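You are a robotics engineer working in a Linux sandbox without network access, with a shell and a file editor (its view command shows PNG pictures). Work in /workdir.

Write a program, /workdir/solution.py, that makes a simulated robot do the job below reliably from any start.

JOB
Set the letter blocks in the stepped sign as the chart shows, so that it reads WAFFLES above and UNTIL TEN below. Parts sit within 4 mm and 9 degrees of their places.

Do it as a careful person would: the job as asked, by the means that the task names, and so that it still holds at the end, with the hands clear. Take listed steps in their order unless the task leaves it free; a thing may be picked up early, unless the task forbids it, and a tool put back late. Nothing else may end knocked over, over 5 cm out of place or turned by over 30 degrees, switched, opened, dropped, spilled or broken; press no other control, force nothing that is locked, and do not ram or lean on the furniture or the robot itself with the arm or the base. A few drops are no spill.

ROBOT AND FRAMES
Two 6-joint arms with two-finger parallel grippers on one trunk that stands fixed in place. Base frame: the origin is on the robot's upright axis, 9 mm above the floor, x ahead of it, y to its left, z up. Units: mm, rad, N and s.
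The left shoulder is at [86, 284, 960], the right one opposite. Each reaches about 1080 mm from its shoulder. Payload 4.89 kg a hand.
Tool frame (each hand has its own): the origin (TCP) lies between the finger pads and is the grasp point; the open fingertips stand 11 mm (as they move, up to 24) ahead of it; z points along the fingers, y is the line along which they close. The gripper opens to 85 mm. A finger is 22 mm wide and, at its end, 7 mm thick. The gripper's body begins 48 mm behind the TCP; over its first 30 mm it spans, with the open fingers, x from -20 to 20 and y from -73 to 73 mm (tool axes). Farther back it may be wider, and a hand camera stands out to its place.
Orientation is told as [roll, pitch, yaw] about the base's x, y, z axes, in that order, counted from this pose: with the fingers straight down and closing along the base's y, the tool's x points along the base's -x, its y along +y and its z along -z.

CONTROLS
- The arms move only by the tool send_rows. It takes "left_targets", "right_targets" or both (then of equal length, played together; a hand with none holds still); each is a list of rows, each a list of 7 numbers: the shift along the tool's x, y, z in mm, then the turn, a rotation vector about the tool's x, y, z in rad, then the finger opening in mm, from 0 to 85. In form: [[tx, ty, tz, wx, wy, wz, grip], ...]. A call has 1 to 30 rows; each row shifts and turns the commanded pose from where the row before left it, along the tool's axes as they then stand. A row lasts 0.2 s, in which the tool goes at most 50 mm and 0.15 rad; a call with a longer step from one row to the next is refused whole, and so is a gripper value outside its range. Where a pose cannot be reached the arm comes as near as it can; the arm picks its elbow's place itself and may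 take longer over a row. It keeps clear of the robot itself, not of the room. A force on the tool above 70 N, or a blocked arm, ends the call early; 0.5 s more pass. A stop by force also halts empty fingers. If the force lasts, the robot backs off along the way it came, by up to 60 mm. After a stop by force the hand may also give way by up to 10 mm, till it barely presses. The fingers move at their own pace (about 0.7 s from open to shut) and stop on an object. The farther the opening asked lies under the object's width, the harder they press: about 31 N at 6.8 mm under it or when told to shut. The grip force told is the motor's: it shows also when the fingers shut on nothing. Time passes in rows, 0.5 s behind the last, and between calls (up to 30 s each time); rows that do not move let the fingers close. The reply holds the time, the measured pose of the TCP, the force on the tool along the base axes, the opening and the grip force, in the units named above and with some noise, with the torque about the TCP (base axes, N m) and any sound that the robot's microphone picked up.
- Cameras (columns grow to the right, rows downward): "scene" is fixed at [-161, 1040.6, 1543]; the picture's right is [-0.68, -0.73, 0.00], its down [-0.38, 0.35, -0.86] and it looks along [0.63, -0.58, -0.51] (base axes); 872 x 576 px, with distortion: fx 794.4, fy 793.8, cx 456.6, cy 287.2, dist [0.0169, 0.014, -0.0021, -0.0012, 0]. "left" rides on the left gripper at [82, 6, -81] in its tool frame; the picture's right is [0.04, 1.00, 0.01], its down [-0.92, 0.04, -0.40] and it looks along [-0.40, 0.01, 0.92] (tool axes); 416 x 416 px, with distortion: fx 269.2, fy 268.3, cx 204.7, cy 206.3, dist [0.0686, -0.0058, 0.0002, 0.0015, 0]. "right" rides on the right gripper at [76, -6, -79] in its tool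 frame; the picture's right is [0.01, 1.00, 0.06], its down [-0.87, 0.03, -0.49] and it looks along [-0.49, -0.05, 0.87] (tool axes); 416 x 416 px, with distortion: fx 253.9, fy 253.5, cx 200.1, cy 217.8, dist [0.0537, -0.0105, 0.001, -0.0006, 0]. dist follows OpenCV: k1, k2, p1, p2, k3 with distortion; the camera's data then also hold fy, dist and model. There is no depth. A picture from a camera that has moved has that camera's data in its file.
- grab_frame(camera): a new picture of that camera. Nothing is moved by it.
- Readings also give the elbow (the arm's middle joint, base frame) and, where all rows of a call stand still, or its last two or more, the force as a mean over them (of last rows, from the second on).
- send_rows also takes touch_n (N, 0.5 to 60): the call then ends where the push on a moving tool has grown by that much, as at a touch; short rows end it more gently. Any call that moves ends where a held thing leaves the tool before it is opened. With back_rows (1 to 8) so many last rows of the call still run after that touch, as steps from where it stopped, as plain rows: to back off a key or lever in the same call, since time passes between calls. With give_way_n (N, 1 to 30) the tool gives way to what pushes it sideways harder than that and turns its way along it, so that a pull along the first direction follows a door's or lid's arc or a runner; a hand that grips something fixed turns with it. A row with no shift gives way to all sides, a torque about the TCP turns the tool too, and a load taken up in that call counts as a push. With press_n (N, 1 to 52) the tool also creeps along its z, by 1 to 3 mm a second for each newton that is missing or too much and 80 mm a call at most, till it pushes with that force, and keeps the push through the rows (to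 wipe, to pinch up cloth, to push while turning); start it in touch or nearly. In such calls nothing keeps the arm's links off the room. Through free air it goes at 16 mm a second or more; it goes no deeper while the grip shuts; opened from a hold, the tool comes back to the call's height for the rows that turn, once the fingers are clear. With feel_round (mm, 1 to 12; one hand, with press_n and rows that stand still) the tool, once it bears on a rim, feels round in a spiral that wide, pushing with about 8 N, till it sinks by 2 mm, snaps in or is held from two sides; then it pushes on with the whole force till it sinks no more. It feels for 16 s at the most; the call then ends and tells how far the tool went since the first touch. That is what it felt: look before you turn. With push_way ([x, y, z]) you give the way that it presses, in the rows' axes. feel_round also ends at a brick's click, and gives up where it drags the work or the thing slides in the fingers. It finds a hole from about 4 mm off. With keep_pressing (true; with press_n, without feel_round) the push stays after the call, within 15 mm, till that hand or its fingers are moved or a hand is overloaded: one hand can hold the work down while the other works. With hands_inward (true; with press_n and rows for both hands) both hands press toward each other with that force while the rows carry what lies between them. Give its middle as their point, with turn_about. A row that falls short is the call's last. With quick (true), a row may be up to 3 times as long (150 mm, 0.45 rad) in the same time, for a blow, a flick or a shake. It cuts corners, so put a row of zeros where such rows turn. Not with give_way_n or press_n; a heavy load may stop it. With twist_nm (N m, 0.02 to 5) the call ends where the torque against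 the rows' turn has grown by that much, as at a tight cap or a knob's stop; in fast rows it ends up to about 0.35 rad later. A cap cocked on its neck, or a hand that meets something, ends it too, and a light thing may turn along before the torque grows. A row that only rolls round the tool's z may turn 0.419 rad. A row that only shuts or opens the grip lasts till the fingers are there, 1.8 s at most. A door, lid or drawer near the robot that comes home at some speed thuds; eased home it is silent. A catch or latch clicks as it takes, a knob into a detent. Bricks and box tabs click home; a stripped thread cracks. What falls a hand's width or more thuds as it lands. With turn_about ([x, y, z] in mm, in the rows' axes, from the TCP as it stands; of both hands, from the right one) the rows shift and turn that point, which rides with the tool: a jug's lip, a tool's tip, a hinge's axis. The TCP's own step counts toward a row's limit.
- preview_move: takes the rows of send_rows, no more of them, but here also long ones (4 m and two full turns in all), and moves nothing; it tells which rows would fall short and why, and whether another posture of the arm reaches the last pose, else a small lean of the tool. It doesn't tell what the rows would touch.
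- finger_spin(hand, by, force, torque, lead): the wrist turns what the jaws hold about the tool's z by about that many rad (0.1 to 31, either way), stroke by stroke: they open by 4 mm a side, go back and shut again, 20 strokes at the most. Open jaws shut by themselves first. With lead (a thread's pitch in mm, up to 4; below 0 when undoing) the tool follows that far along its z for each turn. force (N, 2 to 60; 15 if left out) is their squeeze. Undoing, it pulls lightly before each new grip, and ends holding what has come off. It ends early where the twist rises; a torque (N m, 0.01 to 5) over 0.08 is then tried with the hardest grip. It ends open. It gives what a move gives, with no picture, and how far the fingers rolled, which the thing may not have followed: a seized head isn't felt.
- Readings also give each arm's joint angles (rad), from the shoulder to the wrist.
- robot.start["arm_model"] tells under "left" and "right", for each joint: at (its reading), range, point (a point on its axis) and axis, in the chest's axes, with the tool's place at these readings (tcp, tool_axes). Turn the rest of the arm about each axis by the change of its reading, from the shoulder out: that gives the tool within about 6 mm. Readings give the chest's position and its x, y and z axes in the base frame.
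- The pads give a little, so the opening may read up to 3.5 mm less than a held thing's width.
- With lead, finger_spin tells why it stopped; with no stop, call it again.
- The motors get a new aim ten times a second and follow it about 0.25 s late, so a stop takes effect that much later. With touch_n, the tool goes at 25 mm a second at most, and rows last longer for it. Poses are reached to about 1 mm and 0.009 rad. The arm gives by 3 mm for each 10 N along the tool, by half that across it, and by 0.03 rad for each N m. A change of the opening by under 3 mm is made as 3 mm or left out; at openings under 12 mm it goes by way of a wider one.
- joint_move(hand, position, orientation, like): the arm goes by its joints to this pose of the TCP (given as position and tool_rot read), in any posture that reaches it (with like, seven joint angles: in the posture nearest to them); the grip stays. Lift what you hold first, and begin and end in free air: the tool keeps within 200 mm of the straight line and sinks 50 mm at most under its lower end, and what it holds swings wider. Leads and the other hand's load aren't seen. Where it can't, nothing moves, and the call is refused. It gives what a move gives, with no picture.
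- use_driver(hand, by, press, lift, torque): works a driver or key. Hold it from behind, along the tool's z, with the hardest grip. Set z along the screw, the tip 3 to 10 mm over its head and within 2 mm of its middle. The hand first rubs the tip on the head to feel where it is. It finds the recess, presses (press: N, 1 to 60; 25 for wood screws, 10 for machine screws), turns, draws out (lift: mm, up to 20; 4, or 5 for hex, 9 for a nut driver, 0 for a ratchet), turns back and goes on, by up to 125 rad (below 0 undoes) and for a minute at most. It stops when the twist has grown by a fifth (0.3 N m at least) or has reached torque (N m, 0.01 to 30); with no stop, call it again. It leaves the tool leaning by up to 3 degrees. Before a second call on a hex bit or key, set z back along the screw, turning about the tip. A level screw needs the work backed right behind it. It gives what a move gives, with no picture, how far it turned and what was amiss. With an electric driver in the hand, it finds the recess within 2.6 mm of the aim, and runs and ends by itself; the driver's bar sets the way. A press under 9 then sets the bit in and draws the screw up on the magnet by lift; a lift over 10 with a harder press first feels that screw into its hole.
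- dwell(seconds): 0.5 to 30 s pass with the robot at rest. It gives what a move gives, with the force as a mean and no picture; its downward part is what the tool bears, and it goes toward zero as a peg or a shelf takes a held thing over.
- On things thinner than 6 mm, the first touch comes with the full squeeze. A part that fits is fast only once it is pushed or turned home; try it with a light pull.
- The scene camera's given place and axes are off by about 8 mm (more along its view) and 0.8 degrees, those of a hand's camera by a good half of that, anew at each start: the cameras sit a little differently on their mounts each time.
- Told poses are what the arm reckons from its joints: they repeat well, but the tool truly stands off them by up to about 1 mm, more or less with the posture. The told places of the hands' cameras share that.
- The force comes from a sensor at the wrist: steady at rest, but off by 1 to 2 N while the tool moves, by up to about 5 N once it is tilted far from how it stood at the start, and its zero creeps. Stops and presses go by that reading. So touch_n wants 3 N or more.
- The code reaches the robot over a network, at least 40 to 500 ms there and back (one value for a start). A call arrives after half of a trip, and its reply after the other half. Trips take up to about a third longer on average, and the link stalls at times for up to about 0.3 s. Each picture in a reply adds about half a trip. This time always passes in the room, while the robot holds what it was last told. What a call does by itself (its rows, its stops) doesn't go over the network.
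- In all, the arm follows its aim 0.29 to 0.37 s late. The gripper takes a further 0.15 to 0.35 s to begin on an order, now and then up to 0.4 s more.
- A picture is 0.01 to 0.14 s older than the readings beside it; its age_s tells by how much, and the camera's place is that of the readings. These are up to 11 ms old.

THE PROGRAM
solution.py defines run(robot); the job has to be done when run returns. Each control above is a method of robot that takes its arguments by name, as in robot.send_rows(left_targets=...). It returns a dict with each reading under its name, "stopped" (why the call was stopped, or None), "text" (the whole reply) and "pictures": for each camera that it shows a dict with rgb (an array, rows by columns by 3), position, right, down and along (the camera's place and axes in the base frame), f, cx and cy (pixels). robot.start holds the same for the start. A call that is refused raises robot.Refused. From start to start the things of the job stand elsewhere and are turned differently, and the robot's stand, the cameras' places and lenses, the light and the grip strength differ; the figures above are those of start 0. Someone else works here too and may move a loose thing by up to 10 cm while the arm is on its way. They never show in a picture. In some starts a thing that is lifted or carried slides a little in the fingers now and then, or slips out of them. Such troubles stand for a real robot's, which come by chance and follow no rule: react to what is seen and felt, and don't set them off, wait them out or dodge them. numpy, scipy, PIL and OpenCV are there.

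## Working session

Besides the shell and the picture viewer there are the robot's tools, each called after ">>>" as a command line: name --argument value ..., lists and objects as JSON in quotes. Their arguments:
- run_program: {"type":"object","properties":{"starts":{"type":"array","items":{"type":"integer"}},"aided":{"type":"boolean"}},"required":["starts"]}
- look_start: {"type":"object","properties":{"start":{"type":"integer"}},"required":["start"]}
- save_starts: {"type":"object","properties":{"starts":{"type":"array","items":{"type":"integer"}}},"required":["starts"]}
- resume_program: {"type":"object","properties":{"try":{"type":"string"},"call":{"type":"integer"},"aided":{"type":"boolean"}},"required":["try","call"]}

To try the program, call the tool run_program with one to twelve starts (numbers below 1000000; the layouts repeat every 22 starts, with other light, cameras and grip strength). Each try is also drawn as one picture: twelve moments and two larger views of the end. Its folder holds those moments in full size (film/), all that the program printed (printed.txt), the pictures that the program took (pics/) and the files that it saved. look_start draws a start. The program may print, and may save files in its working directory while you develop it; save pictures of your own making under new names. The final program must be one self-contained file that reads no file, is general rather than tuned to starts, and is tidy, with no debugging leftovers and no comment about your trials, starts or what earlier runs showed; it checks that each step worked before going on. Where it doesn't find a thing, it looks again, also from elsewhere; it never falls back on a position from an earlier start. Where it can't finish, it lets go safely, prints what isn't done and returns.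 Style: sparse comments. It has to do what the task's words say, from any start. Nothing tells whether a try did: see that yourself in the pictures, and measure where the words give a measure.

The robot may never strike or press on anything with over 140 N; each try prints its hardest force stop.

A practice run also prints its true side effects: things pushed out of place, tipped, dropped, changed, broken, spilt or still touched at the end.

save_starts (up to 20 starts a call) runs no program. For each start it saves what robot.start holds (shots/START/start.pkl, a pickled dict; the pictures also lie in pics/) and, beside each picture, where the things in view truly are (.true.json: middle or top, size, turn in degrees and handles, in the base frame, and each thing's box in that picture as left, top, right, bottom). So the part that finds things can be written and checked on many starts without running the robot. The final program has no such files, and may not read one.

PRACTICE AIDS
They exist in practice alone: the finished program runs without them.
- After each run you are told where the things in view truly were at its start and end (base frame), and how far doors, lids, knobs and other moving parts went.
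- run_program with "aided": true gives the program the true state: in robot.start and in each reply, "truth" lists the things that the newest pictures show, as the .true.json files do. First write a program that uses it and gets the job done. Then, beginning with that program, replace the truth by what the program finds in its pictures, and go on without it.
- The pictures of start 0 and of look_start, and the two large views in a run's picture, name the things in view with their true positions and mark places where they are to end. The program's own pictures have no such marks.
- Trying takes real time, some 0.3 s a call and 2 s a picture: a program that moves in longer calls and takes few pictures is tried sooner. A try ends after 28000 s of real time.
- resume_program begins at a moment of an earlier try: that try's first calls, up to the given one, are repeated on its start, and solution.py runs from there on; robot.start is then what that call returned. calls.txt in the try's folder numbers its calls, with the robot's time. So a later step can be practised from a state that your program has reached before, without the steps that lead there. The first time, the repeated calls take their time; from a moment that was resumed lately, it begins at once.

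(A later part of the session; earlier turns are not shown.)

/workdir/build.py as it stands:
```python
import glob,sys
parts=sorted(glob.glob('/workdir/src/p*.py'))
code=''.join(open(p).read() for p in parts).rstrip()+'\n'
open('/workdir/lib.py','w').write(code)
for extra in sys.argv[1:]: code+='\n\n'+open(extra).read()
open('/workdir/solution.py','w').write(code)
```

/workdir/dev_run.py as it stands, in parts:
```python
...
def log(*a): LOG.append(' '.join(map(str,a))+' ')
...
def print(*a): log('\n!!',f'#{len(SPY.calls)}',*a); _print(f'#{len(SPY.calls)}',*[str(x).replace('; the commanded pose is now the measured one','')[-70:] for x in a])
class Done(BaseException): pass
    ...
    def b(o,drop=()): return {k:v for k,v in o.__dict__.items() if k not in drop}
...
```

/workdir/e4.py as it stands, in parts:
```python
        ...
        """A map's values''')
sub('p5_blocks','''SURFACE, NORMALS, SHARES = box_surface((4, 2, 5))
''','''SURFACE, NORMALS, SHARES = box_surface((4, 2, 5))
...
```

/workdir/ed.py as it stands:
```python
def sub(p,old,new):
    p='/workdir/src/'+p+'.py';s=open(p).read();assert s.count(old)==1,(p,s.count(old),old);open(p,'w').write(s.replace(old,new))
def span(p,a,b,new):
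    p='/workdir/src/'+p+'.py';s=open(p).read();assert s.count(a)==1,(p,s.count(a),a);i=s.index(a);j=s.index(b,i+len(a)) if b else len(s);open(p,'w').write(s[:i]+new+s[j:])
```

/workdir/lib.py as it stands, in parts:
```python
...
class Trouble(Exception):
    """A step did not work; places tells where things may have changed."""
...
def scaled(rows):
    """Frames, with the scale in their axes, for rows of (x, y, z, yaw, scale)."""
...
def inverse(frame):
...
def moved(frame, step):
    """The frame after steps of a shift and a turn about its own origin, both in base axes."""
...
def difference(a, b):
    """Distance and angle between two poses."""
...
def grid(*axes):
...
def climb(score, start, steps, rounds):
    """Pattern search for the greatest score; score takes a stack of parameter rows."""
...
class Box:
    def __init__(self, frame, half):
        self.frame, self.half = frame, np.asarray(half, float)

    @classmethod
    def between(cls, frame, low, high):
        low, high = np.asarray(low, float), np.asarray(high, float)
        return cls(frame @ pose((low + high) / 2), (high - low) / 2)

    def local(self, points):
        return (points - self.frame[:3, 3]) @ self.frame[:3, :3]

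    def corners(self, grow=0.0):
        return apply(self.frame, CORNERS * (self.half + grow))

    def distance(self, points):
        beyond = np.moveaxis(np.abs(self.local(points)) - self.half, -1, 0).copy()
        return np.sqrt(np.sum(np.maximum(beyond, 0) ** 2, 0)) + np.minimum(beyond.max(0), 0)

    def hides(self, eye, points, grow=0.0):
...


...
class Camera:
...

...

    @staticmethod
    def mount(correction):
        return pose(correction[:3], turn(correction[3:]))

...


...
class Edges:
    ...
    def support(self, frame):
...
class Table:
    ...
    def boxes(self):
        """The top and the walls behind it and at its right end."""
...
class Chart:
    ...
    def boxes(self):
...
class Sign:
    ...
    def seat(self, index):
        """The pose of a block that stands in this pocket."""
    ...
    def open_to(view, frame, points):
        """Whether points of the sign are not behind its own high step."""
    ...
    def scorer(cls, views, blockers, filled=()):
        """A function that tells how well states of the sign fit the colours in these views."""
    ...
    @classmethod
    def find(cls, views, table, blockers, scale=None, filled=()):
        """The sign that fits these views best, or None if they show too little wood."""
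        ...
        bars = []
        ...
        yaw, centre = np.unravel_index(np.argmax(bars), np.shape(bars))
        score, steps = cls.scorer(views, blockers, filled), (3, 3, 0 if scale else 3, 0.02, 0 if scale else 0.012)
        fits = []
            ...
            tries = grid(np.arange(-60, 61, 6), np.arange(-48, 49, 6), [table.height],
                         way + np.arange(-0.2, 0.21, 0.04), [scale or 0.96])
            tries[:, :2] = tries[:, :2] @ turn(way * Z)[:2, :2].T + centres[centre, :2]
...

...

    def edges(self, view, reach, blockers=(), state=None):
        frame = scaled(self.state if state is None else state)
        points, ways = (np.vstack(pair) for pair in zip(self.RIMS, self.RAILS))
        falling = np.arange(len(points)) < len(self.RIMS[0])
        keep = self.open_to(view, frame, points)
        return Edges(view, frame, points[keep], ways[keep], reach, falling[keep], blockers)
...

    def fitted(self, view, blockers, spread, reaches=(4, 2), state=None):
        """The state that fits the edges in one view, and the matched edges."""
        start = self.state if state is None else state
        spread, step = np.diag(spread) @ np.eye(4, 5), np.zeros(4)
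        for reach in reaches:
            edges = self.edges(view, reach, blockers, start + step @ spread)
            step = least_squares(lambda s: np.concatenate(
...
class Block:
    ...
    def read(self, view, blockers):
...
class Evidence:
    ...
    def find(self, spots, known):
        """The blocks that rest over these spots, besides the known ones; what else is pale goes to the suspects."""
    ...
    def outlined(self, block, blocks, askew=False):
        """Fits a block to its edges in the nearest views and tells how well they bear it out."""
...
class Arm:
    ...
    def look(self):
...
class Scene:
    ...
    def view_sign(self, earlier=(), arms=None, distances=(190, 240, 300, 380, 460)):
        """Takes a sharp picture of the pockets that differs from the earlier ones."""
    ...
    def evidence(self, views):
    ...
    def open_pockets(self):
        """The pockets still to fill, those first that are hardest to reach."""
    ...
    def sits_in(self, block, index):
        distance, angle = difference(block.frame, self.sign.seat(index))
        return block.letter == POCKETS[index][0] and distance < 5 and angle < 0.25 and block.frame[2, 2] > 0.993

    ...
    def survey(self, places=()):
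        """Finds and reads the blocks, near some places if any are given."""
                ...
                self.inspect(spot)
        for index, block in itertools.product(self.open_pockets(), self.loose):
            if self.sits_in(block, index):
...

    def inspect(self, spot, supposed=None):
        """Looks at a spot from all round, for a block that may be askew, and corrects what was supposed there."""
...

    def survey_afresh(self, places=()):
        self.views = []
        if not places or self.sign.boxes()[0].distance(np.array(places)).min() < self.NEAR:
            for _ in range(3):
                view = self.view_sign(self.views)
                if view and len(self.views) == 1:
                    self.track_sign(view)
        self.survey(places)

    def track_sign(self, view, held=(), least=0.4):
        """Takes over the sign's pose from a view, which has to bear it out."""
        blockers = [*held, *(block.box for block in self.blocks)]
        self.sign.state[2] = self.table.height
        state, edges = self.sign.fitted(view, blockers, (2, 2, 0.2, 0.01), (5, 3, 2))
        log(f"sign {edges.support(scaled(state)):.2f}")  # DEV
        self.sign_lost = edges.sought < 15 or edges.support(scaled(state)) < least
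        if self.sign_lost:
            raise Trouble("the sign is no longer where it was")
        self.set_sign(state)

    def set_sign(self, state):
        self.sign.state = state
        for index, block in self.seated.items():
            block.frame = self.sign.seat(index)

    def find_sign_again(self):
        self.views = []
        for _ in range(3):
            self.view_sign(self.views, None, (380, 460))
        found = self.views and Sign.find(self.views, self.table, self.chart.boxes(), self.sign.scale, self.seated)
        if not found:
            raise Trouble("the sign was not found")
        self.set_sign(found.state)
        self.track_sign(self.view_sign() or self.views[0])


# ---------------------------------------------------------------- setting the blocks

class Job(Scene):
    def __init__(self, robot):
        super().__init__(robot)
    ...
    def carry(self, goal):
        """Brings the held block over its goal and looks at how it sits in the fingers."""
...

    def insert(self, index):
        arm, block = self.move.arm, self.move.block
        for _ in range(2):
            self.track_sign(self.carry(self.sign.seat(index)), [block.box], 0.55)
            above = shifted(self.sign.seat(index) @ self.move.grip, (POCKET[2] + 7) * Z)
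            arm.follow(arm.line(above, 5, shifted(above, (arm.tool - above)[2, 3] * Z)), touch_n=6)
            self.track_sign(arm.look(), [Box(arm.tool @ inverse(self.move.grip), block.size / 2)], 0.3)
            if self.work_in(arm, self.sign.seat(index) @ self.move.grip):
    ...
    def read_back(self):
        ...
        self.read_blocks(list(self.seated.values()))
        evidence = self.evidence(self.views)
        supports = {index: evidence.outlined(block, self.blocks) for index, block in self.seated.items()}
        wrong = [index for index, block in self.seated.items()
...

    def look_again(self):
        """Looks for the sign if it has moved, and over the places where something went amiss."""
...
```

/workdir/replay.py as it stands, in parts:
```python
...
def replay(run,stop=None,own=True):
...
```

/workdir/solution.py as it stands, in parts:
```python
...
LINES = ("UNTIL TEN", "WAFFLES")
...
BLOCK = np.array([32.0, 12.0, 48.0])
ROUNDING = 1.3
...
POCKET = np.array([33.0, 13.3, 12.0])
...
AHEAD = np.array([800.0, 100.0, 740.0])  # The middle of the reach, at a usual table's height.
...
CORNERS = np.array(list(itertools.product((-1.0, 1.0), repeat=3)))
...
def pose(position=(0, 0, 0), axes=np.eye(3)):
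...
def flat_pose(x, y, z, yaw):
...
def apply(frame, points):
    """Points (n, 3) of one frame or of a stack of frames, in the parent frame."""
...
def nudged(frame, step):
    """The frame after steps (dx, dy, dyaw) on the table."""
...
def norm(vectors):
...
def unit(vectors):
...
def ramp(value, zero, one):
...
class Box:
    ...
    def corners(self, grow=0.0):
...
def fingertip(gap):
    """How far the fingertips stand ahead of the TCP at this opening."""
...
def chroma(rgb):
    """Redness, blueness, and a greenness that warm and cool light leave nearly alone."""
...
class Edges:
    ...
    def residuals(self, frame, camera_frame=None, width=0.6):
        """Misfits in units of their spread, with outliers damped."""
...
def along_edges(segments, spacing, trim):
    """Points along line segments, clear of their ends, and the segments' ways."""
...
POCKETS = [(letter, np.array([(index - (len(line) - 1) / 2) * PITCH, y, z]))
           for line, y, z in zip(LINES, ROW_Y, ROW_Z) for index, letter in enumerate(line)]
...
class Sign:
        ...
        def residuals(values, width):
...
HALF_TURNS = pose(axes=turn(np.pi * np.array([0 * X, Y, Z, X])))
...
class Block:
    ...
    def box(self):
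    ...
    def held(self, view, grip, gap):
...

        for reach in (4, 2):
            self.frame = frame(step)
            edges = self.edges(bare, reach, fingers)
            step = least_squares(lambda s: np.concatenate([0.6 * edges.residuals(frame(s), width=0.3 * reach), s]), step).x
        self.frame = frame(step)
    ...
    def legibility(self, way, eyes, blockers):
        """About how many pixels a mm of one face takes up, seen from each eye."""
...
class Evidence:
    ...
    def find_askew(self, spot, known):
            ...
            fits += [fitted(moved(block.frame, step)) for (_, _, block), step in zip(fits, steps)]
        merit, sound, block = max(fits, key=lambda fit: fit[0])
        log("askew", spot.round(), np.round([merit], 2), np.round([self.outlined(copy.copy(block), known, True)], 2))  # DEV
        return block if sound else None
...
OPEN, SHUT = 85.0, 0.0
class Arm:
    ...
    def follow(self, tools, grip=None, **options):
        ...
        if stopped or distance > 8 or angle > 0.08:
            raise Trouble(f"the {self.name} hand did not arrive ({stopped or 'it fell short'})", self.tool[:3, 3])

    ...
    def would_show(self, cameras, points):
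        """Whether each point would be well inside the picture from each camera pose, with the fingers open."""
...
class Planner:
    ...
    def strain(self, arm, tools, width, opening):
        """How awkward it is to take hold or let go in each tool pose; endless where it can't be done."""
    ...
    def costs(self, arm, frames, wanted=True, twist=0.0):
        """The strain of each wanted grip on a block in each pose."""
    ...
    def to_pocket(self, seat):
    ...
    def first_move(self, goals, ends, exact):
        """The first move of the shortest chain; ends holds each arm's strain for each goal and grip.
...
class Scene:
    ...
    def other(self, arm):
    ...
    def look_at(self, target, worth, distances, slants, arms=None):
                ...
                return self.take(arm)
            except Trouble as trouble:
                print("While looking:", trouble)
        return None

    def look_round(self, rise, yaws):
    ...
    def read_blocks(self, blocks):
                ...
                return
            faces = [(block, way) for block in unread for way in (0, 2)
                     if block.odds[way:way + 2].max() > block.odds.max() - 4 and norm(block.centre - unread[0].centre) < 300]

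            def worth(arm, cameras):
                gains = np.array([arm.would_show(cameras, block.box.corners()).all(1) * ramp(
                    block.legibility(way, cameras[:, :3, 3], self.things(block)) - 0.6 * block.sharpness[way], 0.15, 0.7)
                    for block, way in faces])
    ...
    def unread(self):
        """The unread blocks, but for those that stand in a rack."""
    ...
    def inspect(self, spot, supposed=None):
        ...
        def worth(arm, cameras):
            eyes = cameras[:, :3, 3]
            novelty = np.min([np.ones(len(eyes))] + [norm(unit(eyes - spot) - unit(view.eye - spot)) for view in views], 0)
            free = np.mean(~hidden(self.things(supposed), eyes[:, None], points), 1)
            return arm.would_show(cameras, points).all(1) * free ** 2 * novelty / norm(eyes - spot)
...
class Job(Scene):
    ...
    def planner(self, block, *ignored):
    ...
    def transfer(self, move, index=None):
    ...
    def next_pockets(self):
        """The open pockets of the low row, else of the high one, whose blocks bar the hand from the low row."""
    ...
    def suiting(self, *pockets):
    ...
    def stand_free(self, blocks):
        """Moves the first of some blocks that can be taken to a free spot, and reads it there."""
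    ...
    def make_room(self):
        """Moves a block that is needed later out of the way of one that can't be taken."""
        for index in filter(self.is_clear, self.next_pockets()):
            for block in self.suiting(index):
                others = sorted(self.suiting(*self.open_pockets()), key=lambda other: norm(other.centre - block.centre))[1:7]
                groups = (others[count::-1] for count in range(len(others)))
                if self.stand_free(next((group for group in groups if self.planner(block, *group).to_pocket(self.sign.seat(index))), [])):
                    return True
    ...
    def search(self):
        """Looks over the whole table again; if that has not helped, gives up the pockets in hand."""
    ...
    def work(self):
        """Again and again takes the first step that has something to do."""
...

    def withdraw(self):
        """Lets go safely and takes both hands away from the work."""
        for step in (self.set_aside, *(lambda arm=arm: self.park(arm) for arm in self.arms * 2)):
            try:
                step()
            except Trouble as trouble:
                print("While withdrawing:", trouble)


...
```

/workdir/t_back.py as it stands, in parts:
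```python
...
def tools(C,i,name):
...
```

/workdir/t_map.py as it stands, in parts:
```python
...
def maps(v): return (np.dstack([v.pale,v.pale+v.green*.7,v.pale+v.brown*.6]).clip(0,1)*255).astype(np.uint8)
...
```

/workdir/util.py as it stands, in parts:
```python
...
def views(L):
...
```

```bash
cd /workdir && export OMP_NUM_THREADS=1 OPENBLAS_NUM_THREADS=1; cat > e5.py <<'EOF'
from ed import *
sub('p4_sign','def find(cls, views, table, blockers, scale=None, filled=()):','def find(cls, views, table, blockers):')
sub('p4_sign','score, steps = cls.scorer(views, blockers, filled), (3, 3, 0 if scale else 3, 0.02, 0 if scale else 0.012)','score, steps = cls.scorer(views, blockers), (3, 3, 3, 0.02, 0.012)')
sub('p4_sign','[scale or 0.96]','[0.96]')
sub('p4_sign','''    @staticmethod
    def counted_off''','''    def nearby(self, views, blockers, filled):
        """The states that fit the colours in these views best, of those to which the sign may have been moved."""
        score, shifts = self.scorer(views, blockers, filled), np.arange(-120, 121, 6)
        groups = [self.state + grid(shifts, shifts, [0], [yaw], [0]) for yaw in np.arange(-0.8, 0.81, 0.05)]
        fits = [climb(score, tries[np.argmax(score(tries))], (3, 3, 0, 0.02, 0), 3) for tries in groups]
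        return [state for state, _ in sorted(fits, key=lambda fit: -fit[1])[:4]]

    @staticmethod
    def counted_off''')
span('p7_job','''        for index, block in itertools.product(self.open_pockets(), self.loose):''','''    def inspect(self''','''        self.note_seated()

    def note_seated(self):
        for index, block in itertools.product(self.open_pockets(), self.loose):
            if self.sits_in(block, index):
                self.loose.remove(block)
                self.seated[index] = block

''')
span('p7_job','''    def survey_afresh(self''',None,'''    def survey_afresh(self, places=()):
        self.views = []
        if not places or self.sign.boxes()[0].distance(np.array(places)).min() < self.NEAR:
            for _ in range(3):
                self.view_sign(self.views)
            if self.views and not self.track_sign(self.views[0], 0.6):
                self.find_sign_again()
        self.survey(places)

    def track_sign(self, view, least, held=(), guesses=()):
        """Takes over the sign's pose from a view, and tells whether enough of its edges bear that out."""
        blockers = [*held, *(block.box for block in self.blocks)]
        self.sign.state[2] = self.table.height
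        fits = [self.sign.fitted(view, blockers, (2, 2, 0.2, 0.01), (5, 3, 2), guess) for guess in (self.sign.state, *guesses)]
        supports = [edges.support(scaled(state)) * (edges.sought >= 15) for state, edges in fits]
        log(f"sign {max(supports):.2f}")  # DEV
        self.sign_lost = max(supports) < least
        if not self.sign_lost:
            self.set_sign(fits[np.argmax(supports)][0])
        return not self.sign_lost

    def set_sign(self, state):
        self.sign.state = state
        for index, block in self.seated.items():
            block.frame = self.sign.seat(index)

    def find_sign_again(self):
        self.views, before = [], self.sign.state
        for _ in range(3):
            self.view_sign(self.views, None, (380, 460))
        if self.views:
            guesses = self.sign.nearby(self.views, self.chart.boxes(), self.seated)
            self.set_sign(guesses[0])
            if self.track_sign(self.view_sign() or self.views[0], 0.42, (), [before, *guesses[1:]]):
                return
        self.set_sign(before)
        raise Trouble("the sign was not found")


''')
sub('p4_sign','''    def fitted(self, view, blockers, spread, reaches=(4, 2), state=None):
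        """The state that fits the edges in one view, and the matched edges."""
        start = self.state if state is None else state
''','''    @classmethod
    def fitted(cls, view, blockers, spread, reaches, start):
        """The state that fits the edges in one view, and the matched edges."""
''')
sub('p4_sign','edges = self.edges(view, reach, blockers, start + step @ spread)','edges = cls.edges(view, reach, blockers, scaled(start + step @ spread))')
sub('p4_sign','''    def edges(self, view, reach, blockers=(), state=None):
        frame = scaled(self.state if state is None else state)
        points, ways = (np.vstack(pair) for pair in zip(self.RIMS, self.RAILS))
        falling = np.arange(len(points)) < len(self.RIMS[0])
        keep = self.open_to(view, frame, points)''','''    @classmethod
    def edges(cls, view, reach, blockers, frame):
        points, ways = (np.vstack(pair) for pair in zip(cls.RIMS, cls.RAILS))
        falling = np.arange(len(points)) < len(cls.RIMS[0])
        keep = cls.open_to(view, frame, points)''')
sub('p7_job','distance < 5 and angle < 0.25 and block.frame[2, 2] > 0.993','distance < 3.5 and angle < 0.15')
sub('p8_set','''    def insert(self, index):
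        arm, block = self.move.arm, self.move.block
        for _ in range(2):
            self.track_sign(self.carry(self.sign.seat(index)), [block.box], 0.55)''','''    def aim(self, view, least):
        held = Box(view.tool @ inverse(self.move.grip), self.move.block.size / 2)
        if not self.track_sign(view, least, [held]):
            raise Trouble("the sign is no longer where it was")

    def insert(self, index):
        arm, block = self.move.arm, self.move.block
        for _ in range(2):
            self.aim(self.carry(self.sign.seat(index)), 0.55 if self.tries[index] < 3 else 0.3)''')
sub('p8_set','''            self.track_sign(arm.look(), [Box(arm.tool @ inverse(self.move.grip), block.size / 2)], 0.3)''','''            self.aim(arm.look(), 0.3)''')
span('p8_set','''        evidence = self.evidence(self.views)
        supports = {index''','''    def look_again(self''','''        evidence, fits = self.evidence(self.views), {index: copy.copy(block) for index, block in self.seated.items()}
        supports = {index: evidence.outlined(block, [*fits.values(), *self.loose]) for index, block in fits.items()}
        doubtful = [index for index, block in fits.items()
                    if (not self.sits_in(block, index) if block.letter else 0 < supports[index] < 0.4)]
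        log("\\nback", "".join(b.letter or "?" for _, b in sorted(self.seated.items())), len(self.views), doubtful, f"{min(supports.values(), default=0):.2f}", np.max([difference(b.frame, self.sign.seat(i)) for i, b in fits.items()], 0))  # DEV
        if len(doubtful) > 3 and self.tries["reading"] == 1:
            self.sign_lost = True
            return True
        for index in doubtful:
            self.loose.append(self.seated.pop(index))
            self.inspect(self.loose[-1].centre, self.loose[-1])
        self.note_seated()
        return len(self.seated) < len(fits)

''')
EOF
python3 e5.py; python3 build.py dev_spy.py dev_run.py; time python3 t_again.py 2>&1 | tail -20; python3 - <<'EOF'
import glob,re,numpy as np
A=np.array([[float(a),float(b)] for f in glob.glob('/workdir/runs/02[1-6]*/log.txt') for a,b in re.findall(r'sign ([\d.]+) sign ([\d.]+) in -?0',open(f).read())]);print(len(A),np.sort(A,0)[:10].T)
EOF
```

```text
158 115 2 (1 -1 0.1) sign 0.98 (0 0 -0.2)
158 340 6 (0 -1 0.4) sign 0.81 (-0 -0 0.3)
158 551 10 (-0 -2 0.3) sign 0.73 (-0 0 0.3)
158 648 13 (1 -1 0.4) sign 0.00 (6 93 -2.2) LOST
158 657 13 (-234 45 18.7) sign 0.41 (-370 -42 -3.1) LOST
158 665 13 (1 -2 0.1) sign 0.53 (-0 -0 0.1)
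160 121 2 (-0 1 0.2) sign 0.97 (-0 0 0.0)
161 121 2 (1 1 0.4) sign 0.93 (1 0 -0.1)
303 [[0.55 0.58 0.65 0.66 0.68 0.68 0.69 0.7  0.71 0.72]
 [0.56 0.61 0.66 0.74 0.74 0.78 0.78 0.78 0.78 0.78]]
real	0m40.538s
user	0m35.609s
sys	0m2.337s
```

```bash
cd /workdir && cat > e6.py <<'EOF'
from ed import *
sub('p8_set','''            except Trouble as trouble:
                print("Setback:", trouble)
                self.doubts += trouble.places
''','''            except Exception as trouble:
                print("Setback:", trouble)
                assert isinstance(trouble, Trouble)  # DEV
                self.doubts += getattr(trouble, "places", [])
''')
span('p8_set','''    def withdraw(self):''',None,'''    def withdraw(self):
        """Puts down what is still held and takes both hands away from the work."""
        for step, *arguments in [(self.set_aside,)] * 3 + [(self.park, arm) for arm in self.arms] * 2:
            try:
                step(*arguments)
            except Trouble as trouble:
                print("While withdrawing:", trouble)
''')
sub('p6_arm','''raise Trouble(f"the {self.name} hand did not arrive ({stopped or 'it fell short'})", self.tool[:3, 3])''','''why = stopped.split(";")[0].split(": ")[-1] if stopped else "it fell short"
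            raise Trouble(f"the {self.name} hand stopped: {why}", self.tool[:3, 3])''')
EOF
python3 e6.py; cat > final_run.py <<'EOF'
def run(robot):
    job = Job(robot)
    try:
        job.work()
    except Exception as trouble:
        print("Stopped:", trouble)
    if job.sign:
        job.withdraw()
    text = "".join("_" if index in job.open_pockets() else letter for index, (letter, _) in enumerate(POCKETS))
    below, above = text[:len(LINES[0])], text[len(LINES[0]):]
    print("Not done:" if "_" in text else "Done:", f"the sign reads {above} above and {below} below.")
EOF
cat > final.py <<'EOF'
import glob,re,ast,collections
code=''.join(open(p).read() for p in sorted(glob.glob('/workdir/src/p*.py'))).rstrip()+'\n\n\n'+open('/workdir/final_run.py').read()
code=''.join(l for l in code.splitlines(True) if '# DEV' not in l)
code=re.sub(r'\n*\n(# -{10})',r'\n\n\n\1',code)
open('/workdir/solution.py','w').write(code)
T=ast.parse(code);used=collections.Counter();defs=set()
for n in ast.walk(T):
    if isinstance(n,ast.Name): (used.update([n.id]) if isinstance(n.ctx,ast.Load) else defs.add(n.id))
    if isinstance(n,ast.Attribute): (used.update([n.attr]) if isinstance(n.ctx,ast.Load) else defs.add(n.attr))
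    if isinstance(n,(ast.FunctionDef,ast.ClassDef)): defs.add(n.name)
    if isinstance(n,ast.alias): defs.add(n.asname or n.name)
print('unused',[d for d in defs if not used[d]])
for f in ast.walk(T):
    if isinstance(f,ast.FunctionDef):
        L={n.id for n in ast.walk(f) if isinstance(n,ast.Name) and isinstance(n.ctx,ast.Load)};S={n.id for n in ast.walk(f) if isinstance(n,ast.Name) and isinstance(n.ctx,ast.Store)}|{a.arg for a in f.args.args}
        if S-L-{'_'}: print(f.name,S-L-{'_'})
print(len(code.splitlines()),'lines; longest',max(map(len,code.splitlines())),[w for w in ('log(','SPY','truth','open(') if re.search(r'(?<![\w.])'+re.escape(w),code)])
EOF
python3 build.py >/dev/null; python3 final.py; python3 -c "import solution"
```

```text
unused ['merit', 'run', '_']
find_askew {'merit'}
2080 lines; longest 138 []
```

```bash
cd /workdir && python3 - <<'EOF'
from ed import *
sub('p5_blocks','        merit, sound, block = max(fits, key=lambda fit: fit[0])','        _, sound, block = max(fits, key=lambda fit: fit[0])')
sub('p5_blocks','np.round([merit], 2)','np.round([_], 2)')
EOF
python3 build.py >/dev/null; python3 final.py; awk 'length>125' solution.py; ls runs/026_start161; cp -r src src_bak_027
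```

```text
unused ['run', '_']
2080 lines; longest 138 []
            parts += [((left, front, low), (right, y - POCKET[1] / 2, high)), ((left, y + POCKET[1] / 2, low), (right, back, high))]
        seeds = np.vstack([spots + height * Z for height in (7, 25, 40)] + [over_sign + height * Z for height in (55, 70, 85, 102)])
        self.grips = pose(tips - fingertip(self.widths)[:, None] * alongs, np.stack([np.cross(ways, alongs), ways, alongs], -1))
        return self.first_move(seat[None], {arm: np.where(end < best + 0.45, 2 * end, np.inf) for arm, end in ends.items()}, True)
        fits = [self.sign.fitted(view, blockers, (2, 2, 0.2, 0.01), (5, 3, 2), guess) for guess in (self.sign.state, *guesses)]
            moves = list(filter(None, (self.planner(block).to_pocket(self.sign.seat(index)) for block in self.suiting(index))))
                if self.stand_free(next((group for group in groups if self.planner(block, *group).to_pocket(self.sign.seat(index))), [])):
calls.pkl
calls.txt
film
film.png
log.txt
pics
printed.txt
scene.pkl
snaps.pkl
solution.py
```

```bash
cd /workdir && awk 'length>120 && length<=125' solution.py
```

```text
        colours, rgb, ground = (np.concatenate([image(view)[mask][::5] for view, mask in zip(views, lit)]) for image in (
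        warmth = (colours - camera.table) @ np.float32((1, 0.25, 0)) - float((camera.white - camera.table) @ (0.24, 0.34, 0))
        sums = cv2.GaussianBlur(np.dstack([part.sum(2) for part in (y * y - x * x, -2 * x * y, x * x + y * y)]), (0, 0), 1.5)
            points = grid(*[np.linspace(step / 2 - half, half - step / 2, int(2 * half / step)) for half in self.half], [0])
RIDGES = along_edges([pair for pair in itertools.combinations(CORNERS * BLOCK / 2, 2) if np.equal(*pair).sum() == 2], 5, 3)
        return np.average([edges.support(self.frame) for edges in matches], weights=[edges.sought + 1 for edges in matches])
        fingers = [Box(view.tool @ pose((0, side * (gap / 2 + 6.2), fingertip(gap) - 30)), (11, 5, 30)) for side in (1, -1)]
            step = least_squares(lambda s: np.concatenate([0.6 * edges.residuals(frame(s), width=0.3 * reach), s]), step).x
        self.frame, self.odds, self.sharpness = self.frame @ HALF_TURNS[likeliest], self.odds[order], self.sharpness[order]
            self.maps.append(((view.pale * backed - 2 * view.bare - 0.4 * view.brown * wooden) * free).astype(np.float32))
                            (centres @ axes + radii[:, None]).max(0) + 10) for centres, radii in self.balls(posture, OPEN)]
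        rises = [np.array([0, -up - back / 2, back, 0, 0, 0]) for back in (0, 0.5, 1.0) for up in (0, 0.05, 0.1, 0.18, 0.3)]
            postures = np.vstack([start[None]] + [self.leg(a, b) for a, b in zip(corners, corners[1:]) if (a != b).any()])
        fine &= (tools[:, 2, 2] < -0.5) & (postures[:, 2] > 0.3) & (postures[:, 3] < 0.5) & (np.abs(postures[:, 4]) < 0.8)
        """Rows of: the fingertips' middle, the fingers' way, the closing axis, a cost, and whether it may come askew."""
            face = grid(*[np.arange(0.5 - half, half) if half else [0] for half in (self.size / 2 - ROUNDING) * (1 - axis)])
        """An arm, a pose of its shut fingertips on the block and one of the shifts after which it can be taken, or None."""
        starts = {arm: self.strain(arm, tools, SHUT, SHUT) + 3 * np.repeat(norm(points), len(axes)) for arm in self.boxes}
        picks = {arm: np.vstack([self.costs(arm, nudged(block.frame, twist * Z)[None], self.twistable | (twist == 0), twist)
            onward = np.min([(table + self.grip_costs + ends[arm].min(0)).min(1) for arm, table in tables[rests].items()], 0)
                     if block.odds[way:way + 2].max() > block.odds.max() - 4 and norm(block.centre - unread[0].centre) < 300]
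                    block.legibility(way, cameras[:, :3, 3], self.things(block)) - 0.6 * block.sharpness[way], 0.15, 0.7)
            novelty = np.min([np.ones(len(eyes))] + [norm(unit(eyes - spot) - unit(view.eye - spot)) for view in views], 0)
        step, _ = climb(lambda steps: np.subtract(*evidence.sums(nudged(before, steps))), np.zeros(3), (1.5, 1.5, 0.08), 2)
                others = sorted(self.suiting(*self.open_pockets()), key=lambda other: norm(other.centre - block.centre))[1:7]
```

```bash
cd /workdir && cat > e7.py <<'EOF'
from ed import *
sub('p2_view','''        colours, rgb, ground = (np.concatenate([image(view)[mask][::5] for view, mask in zip(views, lit)]) for image in (
            lambda view: chroma(view.rgb), lambda view: view.rgb, lambda view: view.ground(AHEAD[2])))
''','''        images = (np.dstack([chroma(view.rgb), view.rgb, view.ground(AHEAD[2])]) for view in views)
        colours, rgb, ground = np.hsplit(np.vstack([image[mask][::5] for image, mask in zip(images, lit)]), 3)
''')
sub('p2_view','''        warmth = (colours - camera.table) @ np.float32((1, 0.25, 0)) - float((camera.white - camera.table) @ (0.24, 0.34, 0))
''','''        margin = float((camera.white - camera.table) @ (0.24, 0.34, 0))
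        warmth = ((colours - camera.table) @ (1, 0.25, 0) - margin).astype(np.float32)
''')
sub('p2_view','''        sums = cv2.GaussianBlur(np.dstack([part.sum(2) for part in (y * y - x * x, -2 * x * y, x * x + y * y)]), (0, 0), 1.5)
''','''        sums = np.dstack([part.sum(2) for part in (y * y - x * x, -2 * x * y, x * x + y * y)])
        sums = cv2.GaussianBlur(sums, (0, 0), 1.5)
''')
sub('p3_room','''            points = grid(*[np.linspace(step / 2 - half, half - step / 2, int(2 * half / step)) for half in self.half], [0])
            points = apply(flat_pose(rows[:, 0], rows[:, 1], 0, rows[:, 2]), points)''','''            axes = [np.linspace(step / 2 - half, half - step / 2, int(2 * half / step)) for half in self.half]
            points = apply(flat_pose(rows[:, 0], rows[:, 1], 0, rows[:, 2]), grid(*axes, [0]))''')
sub('p4_sign','''            parts += [((left, front, low), (right, y - POCKET[1] / 2, high)), ((left''','''            parts += [((left, front, low), (right, y - POCKET[1] / 2, high)),
                      ((left''')
sub('p5_blocks','''RIDGES = along_edges([pair for pair in itertools.combinations(CORNERS * BLOCK / 2, 2) if np.equal(*pair).sum() == 2], 5, 3)''','''RIDGES = along_edges([(a, b) for a, b in itertools.combinations(CORNERS * BLOCK / 2, 2) if sum(a == b) == 2], 5, 3)''')
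sub('p5_blocks','''        return np.average([edges.support(self.frame) for edges in matches], weights=[edges.sought + 1 for edges in matches])''','''        weights = [edges.sought + 1 for edges in matches]
        return np.average([edges.support(self.frame) for edges in matches], weights=weights)''')
sub('p5_blocks','''fingertip(gap) - 30)), (11, 5, 30)) for side in (1, -1)]''','''fingertip(gap) - 30)), (11, 5, 30))
                   for side in (1, -1)]''')
sub('p5_blocks','''        for reach in (4, 2):
            self.frame = frame(step)
            edges = self.edges(bare, reach, fingers)
            step = least_squares(lambda s: np.concatenate([0.6 * edges.residuals(frame(s), width=0.3 * reach), s]), step).x''','''        def residuals(step, edges, width):
            return np.concatenate([0.6 * edges.residuals(frame(step), width=width), step])

        for reach in (4, 2):
            self.frame = frame(step)
            edges = self.edges(bare, reach, fingers)
            step = least_squares(residuals, step, args=(edges, 0.3 * reach)).x''')
sub('p5_blocks','''        self.frame, self.odds, self.sharpness = self.frame @ HALF_TURNS[likeliest], self.odds[order], self.sharpness[order]''','''        self.frame = self.frame @ HALF_TURNS[likeliest]
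        self.odds, self.sharpness = self.odds[order], self.sharpness[order]''')
sub('p5_blocks','''            self.maps.append(((view.pale * backed - 2 * view.bare - 0.4 * view.brown * wooden) * free).astype(np.float32))''','''            self.maps.append(np.float32((view.pale * backed - 2 * view.bare - 0.4 * view.brown * wooden) * free))''')
sub('p5_blocks','''for height in (7, 25, 40)] + [over_sign''','''for height in (7, 25, 40)]
                          + [over_sign''')
sub('p6_arm','''(centres @ axes + radii[:, None]).max(0) + 10) for centres''','''(centres @ axes + radii[:, None]).max(0) + 10)
                for centres''')
sub('p6_arm','''        rises = [np.array([0, -up - back / 2, back, 0, 0, 0]) for back in (0, 0.5, 1.0) for up''','''        rises = [np.array([0, -up - back / 2, back, 0, 0, 0])
                 for back in (0, 0.5, 1.0) for up''')
sub('p6_arm','''np.vstack([start[None]] + [self.leg''','''np.vstack([start] + [self.leg''')
sub('p6_arm','''        fine &= (tools[:, 2, 2] < -0.5) & (postures[:, 2] > 0.3) & (postures[:, 3] < 0.5) & (np.abs(postures[:, 4]) < 0.8)''','''        elbow, pitch, roll = postures[:, 2:5].T
        fine &= (tools[:, 2, 2] < -0.5) & (elbow > 0.3) & (pitch < 0.5) & (np.abs(roll) < 0.8)''')
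sub('p6_arm','''"""Rows of: the fingertips' middle, the fingers' way, the closing axis, a cost, and whether it may come askew."""''','''"""Rows of the fingertips' middle, their way, the closing axis, a cost and whether they may come askew."""''')
sub('p6_arm','''            face = grid(*[np.arange(0.5 - half, half) if half else [0] for half in (self.size / 2 - ROUNDING) * (1 - axis)])''','''            halves = (self.size / 2 - ROUNDING) * (1 - axis)
            face = grid(*[np.arange(0.5 - half, half) if half else [0] for half in halves])''')
sub('p6_arm','''"""An arm, a pose of its shut fingertips on the block and one of the shifts after which it can be taken, or None."""''','''"""An arm, a pose of its shut fingertips on the block and a shift after which it can be taken, or None."""''')
sub('p6_arm','''        starts = {arm: self.strain(arm, tools, SHUT, SHUT) + 3 * np.repeat(norm(points), len(axes)) for arm in self.boxes}''','''        off_centre = np.repeat(norm(points), len(axes))
        starts = {arm: self.strain(arm, tools, SHUT, SHUT) + 3 * off_centre for arm in self.boxes}''')
sub('p6_arm','''        return self.first_move(seat[None], {arm: np.where(end < best + 0.45, 2 * end, np.inf) for arm, end in ends.items()}, True)''','''        ends = {arm: np.where(end < best + 0.45, 2 * end, np.inf) for arm, end in ends.items()}
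        return self.first_move(seat[None], ends, True)''')
sub('p6_arm','''        self.grips = pose(tips - fingertip(self.widths)[:, None] * alongs, np.stack([np.cross(ways, alongs), ways, alongs], -1))''','''        axes = np.stack([np.cross(ways, alongs), ways, alongs], -1)
        self.grips = pose(tips - fingertip(self.widths)[:, None] * alongs, axes)''')
sub('p6_arm','''        picks = {arm: np.vstack([self.costs(arm, nudged(block.frame, twist * Z)[None], self.twistable | (twist == 0), twist)
                                 + self.grip_costs + 8 * abs(twist) for twist in twists]) for arm in self.boxes}''','''        picks = {arm: self.grip_costs + np.vstack([
            self.costs(arm, nudged(block.frame, twist * Z)[None], self.twistable | (twist == 0), twist) + 8 * abs(twist)
            for twist in twists]) for arm in self.boxes}''')
sub('p6_arm','''ends[arm].min(0)).min(1) for arm, table in''','''ends[arm].min(0)).min(1)
                             for arm, table in''')
sub('p7_job','''            faces = [(block, way) for block in unread for way in (0, 2)
                     if block.odds[way:way + 2].max() > block.odds.max() - 4 and norm(block.centre - unread[0].centre) < 300]''','''            faces = [(block, way) for block in unread if norm(block.centre - unread[0].centre) < 300
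                     for way in (0, 2) if block.odds[way:way + 2].max() > block.odds.max() - 4]''')
sub('p7_job','''                gains = np.array([arm.would_show(cameras, block.box.corners()).all(1) * ramp(
                    block.legibility(way, cameras[:, :3, 3], self''','''                eyes = cameras[:, :3, 3]
                gains = np.array([arm.would_show(cameras, block.box.corners()).all(1) * ramp(
                    block.legibility(way, eyes, self''')
sub('p7_job','''            novelty = np.min([np.ones(len(eyes))] + [norm(unit(eyes - spot) - unit(view.eye - spot)) for view in views], 0)''','''            swings = [norm(unit(eyes - spot) - unit(view.eye - spot)) for view in views]
            novelty = np.min([np.ones(len(eyes)), *swings], 0)''')
sub('p7_job','''(5, 3, 2), guess) for guess''','''(5, 3, 2), guess)
                for guess''')
sub('p8_set','''        step, _ = climb(lambda steps: np.subtract(*evidence.sums(nudged(before, steps))), np.zeros(3), (1.5, 1.5, 0.08), 2)''','''        step, _ = climb(lambda steps: np.subtract(*evidence.sums(nudged(before, steps))),
                        np.zeros(3), (1.5, 1.5, 0.08), 2)''')
sub('p8_set','''            moves = list(filter(None, (self.planner(block).to_pocket(self.sign.seat(index)) for block in self.suiting(index))))
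            if moves:
                self.tries[index] += 1
                self.transfer(min(moves, key''','''            moves = [self.planner(block).to_pocket(self.sign.seat(index)) for block in self.suiting(index)]
            if any(moves):
                self.tries[index] += 1
                self.transfer(min(filter(None, moves), key''')
sub('p8_set','''        for index in filter(self.is_clear, self.next_pockets()):
            for block in self.suiting(index):
                others = sorted(self.suiting(*self.open_pockets()), key=lambda other: norm(other.centre - block.centre))[1:7]
                groups = (others[count::-1] for count in range(len(others)))
                if self.stand_free(next((group for group in groups if self.planner(block, *group).to_pocket(self.sign.seat(index))), [])):''','''        needed = self.suiting(*self.open_pockets())
        for index in filter(self.is_clear, self.next_pockets()):
            for block in self.suiting(index):
                others = sorted(needed, key=lambda other: norm(other.centre - block.centre))[1:7]
                groups = (others[count::-1] for count in range(len(others)))
                in_the_way = (group for group in groups if self.planner(block, *group).to_pocket(self.sign.seat(index)))
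                if self.stand_free(next(in_the_way, [])):''')
EOF
python3 e7.py && python3 build.py && python3 final.py && awk 'length>120' solution.py; export OMP_NUM_THREADS=1 OPENBLAS_NUM_THREADS=1; timeout 400 python3 -c "
from replay import *
replay('023_start141',None,False)" 2>&1 | tail -5
```

```text
unused ['run', '_']
2105 lines; longest 120 []
rows differ at 71
```

```bash
cd /workdir && python3 final.py && wc -l solution.py && python3 -c "import ast;ast.parse(open('solution.py').read())" && cat final_run.py && ls
```

```text
unused ['_', 'run']
2105 lines; longest 120 []
2105 solution.py
def run(robot):
    job = Job(robot)
    try:
        job.work()
    except Exception as trouble:
        print("Stopped:", trouble)
    if job.sign:
        job.withdraw()
    text = "".join("_" if index in job.open_pockets() else letter for index, (letter, _) in enumerate(POCKETS))
    below, above = text[:len(LINES[0])], text[len(LINES[0]):]
    print("Not done:" if "_" in text else "Done:", f"the sign reads {above} above and {below} below.")
ask
build.py
calls.py
dev_drop.py
dev_elbow.py
dev_elbow2.py
dev_fine.py
dev_run.py
dev_sign.py
dev_spy.py
dev_survey.py
dev_tol.py
dev_twist.py
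e1.py
e2.py
e3.py
e4.py
e5.py
e6.py
e7.py
ed.py
final.py
final_run.py
lg.sh
lg2.py
lib.py
mk_ask.py
mont.py
moves.py
pans.py
pics
prep.py
reach.py
replay.py
runs
scene.py
scenes
shots
sn.py
snap.py
snap2.py
snap3.py
solution.py
src
src_bak_023
src_bak_027
start0
stub.py
sv.py
t1.py
t_again.py
t_ask.py
t_ask2.py
t_ba.py
t_back.py
t_bad.py
t_blocks.py
t_cal.py
t_cal2.py
t_cal3.py
t_chart.py
t_cmd.py
t_col.py
t_col2.py
t_crop.py
t_det.py
t_drag.py
t_drop.py
t_font.py
t_held.py
t_held2.py
t_held3.py
t_held4.py
t_heldcol.py
t_ins.py
t_map.py
t_mc.py
t_mc2.py
t_mom.py
t_pix.py
t_plan.py
t_prof.py
t_r14.py
t_rack.py
t_read.py
t_room.py
t_route.py
t_self.py
t_shape.py
t_show.py
t_sight.py
t_sign0.py
t_surv.py
t_table.py
t_track.py
t_trk.py
t_unread.py
t_why.py
t_x.py
t_y.py
tmp
util.py
```

>>> run_program --starts '[2000,2001,2002,2003]'

```text
start 2000: the program ran to its end; ended at 840 s after 361 calls; force stops 0; side effects: none; picture: runs/027_start2000/film.png
truly, at the start (base frame, mm): stepped sign middle [923.0, 188.0, 762.0], turned 118.0 degrees; letter n block middle [736.0, 336.0, 756.0], turned -78.0 degrees; letter f block middle [573.0, 563.0, 756.0], turned -44.0 degrees; letter s block middle [766.0, 191.0, 756.0], turned -69.0 degrees; letter f block middle [975.0, 399.0, 756.0], turned 171.0 degrees; letter l block middle [710.0, 195.0, 756.0], turned -65.0 degrees; letter w block middle [927.0, 516.0, 756.0], turned -53.0 degrees; letter t block middle [915.0, 431.0, 756.0], turned 120.0 degrees; letter t block middle [890.0, 649.0, 756.0], turned -163.0 degrees; letter a block middle [731.0, 80.0, 756.0], turned 45.0 degrees; letter n block middle [760.0, 6.0, 756.0], turned -159.0 degrees; letter l block middle [837.0, 24.0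, 756.0], turned -30.0 degrees; letter e block middle [726.0, -77.0, 756.0], turned 105.0 degrees; letter i block middle [766.0, 252.0, 756.0], turned 84.0 degrees; letter u block middle [862.0, -254.0, 756.0], turned 179.0 degrees; letter e block middle [954.0, -20.0, 756.0], turned 109.0 degrees
truly, at the end (base frame, mm): stepped sign middle [924.0, 188.0, 762.0], turned 118.0 degrees; letter n block middle [996.0, 107.0, 769.0], turned 118.0 degrees; letter f block middle [901.0, 175.0, 802.0], turned 118.0 degrees; letter s block middle [852.0, 268.0, 802.0], turned 118.0 degrees; letter f block middle [917.0, 144.0, 802.0], turned 118.0 degrees; letter l block middle [946.0, 200.0, 769.0], turned 118.0 degrees; letter w block middle [951.0, 83.0, 802.0], turned 118.0 degrees; letter t block middle [979.0, 139.0, 769.0], turned 118.0 degrees; letter t block middle [914.0, 262.0, 769.0], turned 118.0 degrees; letter a block middle [934.0, 114.0, 802.0], turned 118.0 degrees; letter n block middle [880.0, 324.0, 769.0], turned 118.0 degrees; letter l block middle [884.0, 206.0, 802.0], turned 118.0 degrees; letter e block middle [897.0, 293.0, 769.0], turned 118.0 degrees; letter i block middle [963.0, 169.0, 769.0], turned 118.0 degrees; letter u block middle [1013.0, 76.0, 769.0], turned 118.0 degrees; letter e block middle [868.0, 237.0, 802.0], turned 118.0 degrees
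Setback: the left hand stopped: the held thing left the tool
Done: the sign reads WAFFLES above and UNTIL TEN below.

start 2001: the program ran to its end; ended at 713 s after 313 calls; force stops 0; side effects: none; picture: runs/027_start2001/film.png
truly, at the start (base frame, mm): stepped sign middle [898.0, 211.0, 773.0], turned -71.0 degrees; letter n block middle [589.0, 307.0, 767.0], turned 113.0 degrees; letter f block middle [733.0, 342.0, 767.0], turned 46.0 degrees; letter s block middle [848.0, 579.0, 767.0], turned 66.0 degrees; letter f block middle [768.0, 294.0, 767.0], turned -52.0 degrees; letter l block middle [746.0, 60.0, 767.0], turned -28.0 degrees; letter w block middle [571.0, 377.0, 767.0], turned -10.0 degrees; letter t block middle [668.0, 351.0, 767.0], turned -117.0 degrees; letter t block middle [716.0, 632.0, 767.0], turned -115.0 degrees; letter a block middle [596.0, 244.0, 767.0], turned -30.0 degrees; letter n block middle [645.0, -26.0, 767.0], turned 128.0 degrees; letter l block middle [791.0, 148.0, 767.0], turned 77.0 degrees; letter e block middle [1010.0, -131.0, 767.0], turned 14.0 degrees; letter i block middle [725.0, 198.0, 767.0], turned 32.0 degrees; letter u block middle [663.0, 196.0, 767.0], turned -95.0 degrees; letter e block middle [823.0, -271.0, 767.0], turned 27.0 degrees
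truly, at the end (base frame, mm): stepped sign middle [898.0, 211.0, 773.0], turned -71.0 degrees; letter n block middle [839.0, 303.0, 780.0], turned -71.0 degrees; letter f block middle [912.0, 253.0, 814.0], turned -71.0 degrees; letter s block middle [958.0, 119.0, 814.0], turned -71.0 degrees; letter f block middle [924.0, 220.0, 814.0], turned -72.0 degrees; letter l block middle [934.0, 186.0, 814.0], turned -72.0 degrees; letter w block middle [889.0, 321.0, 814.0], turned -72.0 degrees; letter t block middle [897.0, 135.0, 780.0], turned -71.0 degrees; letter t block middle [850.0, 270.0, 780.0], turned -71.0 degrees; letter a block middle [901.0, 287.0, 814.0], turned -71.0 degrees; letter n block middle [919.0, 68.0, 780.0], turned -71.0 degrees; letter l block middle [874.0, 202.0, 780.0], turned -71.0 degrees; letter e block middle [908.0, 102.0, 780.0], turned -71.0 degrees; letter i block middle [862.0, 236.0, 780.0], turned -71.0 degrees; letter u block middle [828.0, 337.0, 780.0], turned -71.0 degrees; letter e block middle [946.0, 153.0, 814.0], turned -71.0 degrees
truly, parts that move: lobby door handle turns from 0 (shut) to 45 (open) degrees: -0 at the start, -0 to -0 on the way, -0 at the end
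Done: the sign reads WAFFLES above and UNTIL TEN below.

start 2002: the program ran to its end; ended at 781 s after 302 calls; force stops 0; side effects: none; picture: runs/027_start2002/film.png
truly, at the start (base frame, mm): stepped sign middle [874.0, 208.0, 760.0], turned 101.0 degrees; letter n block middle [862.0, 559.0, 754.0], turned 125.0 degrees; letter f block middle [840.0, 444.0, 754.0], turned -9.0 degrees; letter s block middle [722.0, 690.0, 754.0], turned -140.0 degrees; letter f block middle [716.0, 319.0, 754.0], turned -150.0 degrees; letter l block middle [958.0, 543.0, 754.0], turned -108.0 degrees; letter w block middle [509.0, 518.0, 754.0], turned -94.0 degrees; letter t block middle [550.0, 387.0, 754.0], turned 131.0 degrees; letter t block middle [622.0, 165.0, 754.0], turned -67.0 degrees; letter a block middle [642.0, 8.0, 754.0], turned 43.0 degrees; letter n block middle [714.0, 123.0, 754.0], turned -106.0 degrees; letter l block middle [967.0, -55.0, 754.0], turned -145.0 degrees; letter e block middle [714.0, -108.0, 754.0], turned -143.0 degrees; letter i block middle [769.0, 162.0, 754.0], turned 142.0 degrees; letter u block middle [669.0, -43.0, 754.0], turned 3.0 degrees; letter e block middle [679.0, 81.0, 754.0], turned -102.0 degrees
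truly, at the end (base frame, mm): stepped sign middle [874.0, 208.0, 760.0], turned 101.0 degrees; letter n block middle [920.0, 109.0, 767.0], turned 101.0 degrees; letter f block middle [849.0, 203.0, 800.0], turned 101.0 degrees; letter s block middle [828.0, 306.0, 800.0], turned 101.0 degrees; letter f block middle [855.0, 168.0, 800.0], turned 101.0 degrees; letter l block middle [899.0, 213.0, 767.0], turned 101.0 degrees; letter w block middle [869.0, 98.0, 800.0], turned 101.0 degrees; letter t block middle [913.0, 143.0, 767.0], turned 101.0 degrees; letter t block middle [886.0, 282.0, 767.0], turned 102.0 degrees; letter a block middle [862.0, 134.0, 800.0], turned 101.0 degrees; letter n block middle [872.0, 352.0, 767.0], turned 101.0 degrees; letter l block middle [842.0, 237.0, 800.0], turned 101.0 degrees; letter e block middle [878.0, 316.0, 767.0], turned 101.0 degrees; letter i block middle [906.0, 179.0, 767.0], turned 101.0 degrees; letter u block middle [926.0, 74.0, 767.0], turned 101.0 degrees; letter e block middle [835.0, 272.0, 800.0], turned 101.0 degrees
Done: the sign reads WAFFLES above and UNTIL TEN below.

start 2003: the program ran to its end; ended at 810 s after 312 calls; force stops 0; side effects: none; picture: runs/027_start2003/film.png
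truly, at the start (base frame, mm): stepped sign middle [811.0, 262.0, 780.0], turned -77.0 degrees; letter n block middle [874.0, 608.0, 773.0], turned 89.0 degrees; letter f block middle [732.0, 259.0, 773.0], turned 159.0 degrees; letter s block middle [702.0, 344.0, 773.0], turned -6.0 degrees; letter f block middle [852.0, 417.0, 773.0], turned 124.0 degrees; letter l block middle [674.0, 213.0, 773.0], turned 175.0 degrees; letter w block middle [530.0, 532.0, 773.0], turned 96.0 degrees; letter t block middle [652.0, 289.0, 773.0], turned -25.0 degrees; letter t block middle [756.0, 705.0, 773.0], turned 18.0 degrees; letter a block middle [650.0, 43.0, 773.0], turned 135.0 degrees; letter n block middle [675.0, 166.0, 773.0], turned 78.0 degrees; letter l block middle [630.0, 123.0, 773.0], turned -27.0 degrees; letter e block middle [732.0, 56.0, 773.0], turned -47.0 degrees; letter i block middle [990.0, -168.0, 773.0], turned 82.0 degrees; letter u block middle [749.0, 155.0, 773.0], turned -100.0 degrees; letter e block middle [965.0, 57.0, 773.0], turned -73.0 degrees
truly, at the end (base frame, mm): stepped sign middle [811.0, 262.0, 780.0], turned -77.0 degrees; letter n block middle [758.0, 366.0, 787.0], turned -77.0 degrees; letter f block middle [837.0, 268.0, 823.0], turned -76.0 degrees; letter s block middle [864.0, 159.0, 823.0], turned -77.0 degrees; letter f block middle [829.0, 305.0, 823.0], turned -77.0 degrees; letter l block middle [784.0, 257.0, 787.0], turned -77.0 degrees; letter w block middle [811.0, 379.0, 823.0], turned -77.0 degrees; letter t block middle [801.0, 183.0, 787.0], turned -77.0 degrees; letter t block middle [766.0, 330.0, 787.0], turned -77.0 degrees; letter a block middle [821.0, 342.0, 823.0], turned -77.0 degrees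; letter n block middle [818.0, 110.0, 787.0], turned -77.0 degrees; letter l block middle [847.0, 232.0, 823.0], turned -77.0 degrees; letter e block middle [809.0, 146.0, 787.0], turned -77.0 degrees; letter i block middle [775.0, 293.0, 787.0], turned -76.0 degrees; letter u block middle [750.0, 403.0, 787.0], turned -76.0 degrees; letter e block middle [854.0, 195.0, 823.0], turned -77.0 degrees
Done: the sign reads WAFFLES above and UNTIL TEN below.
```

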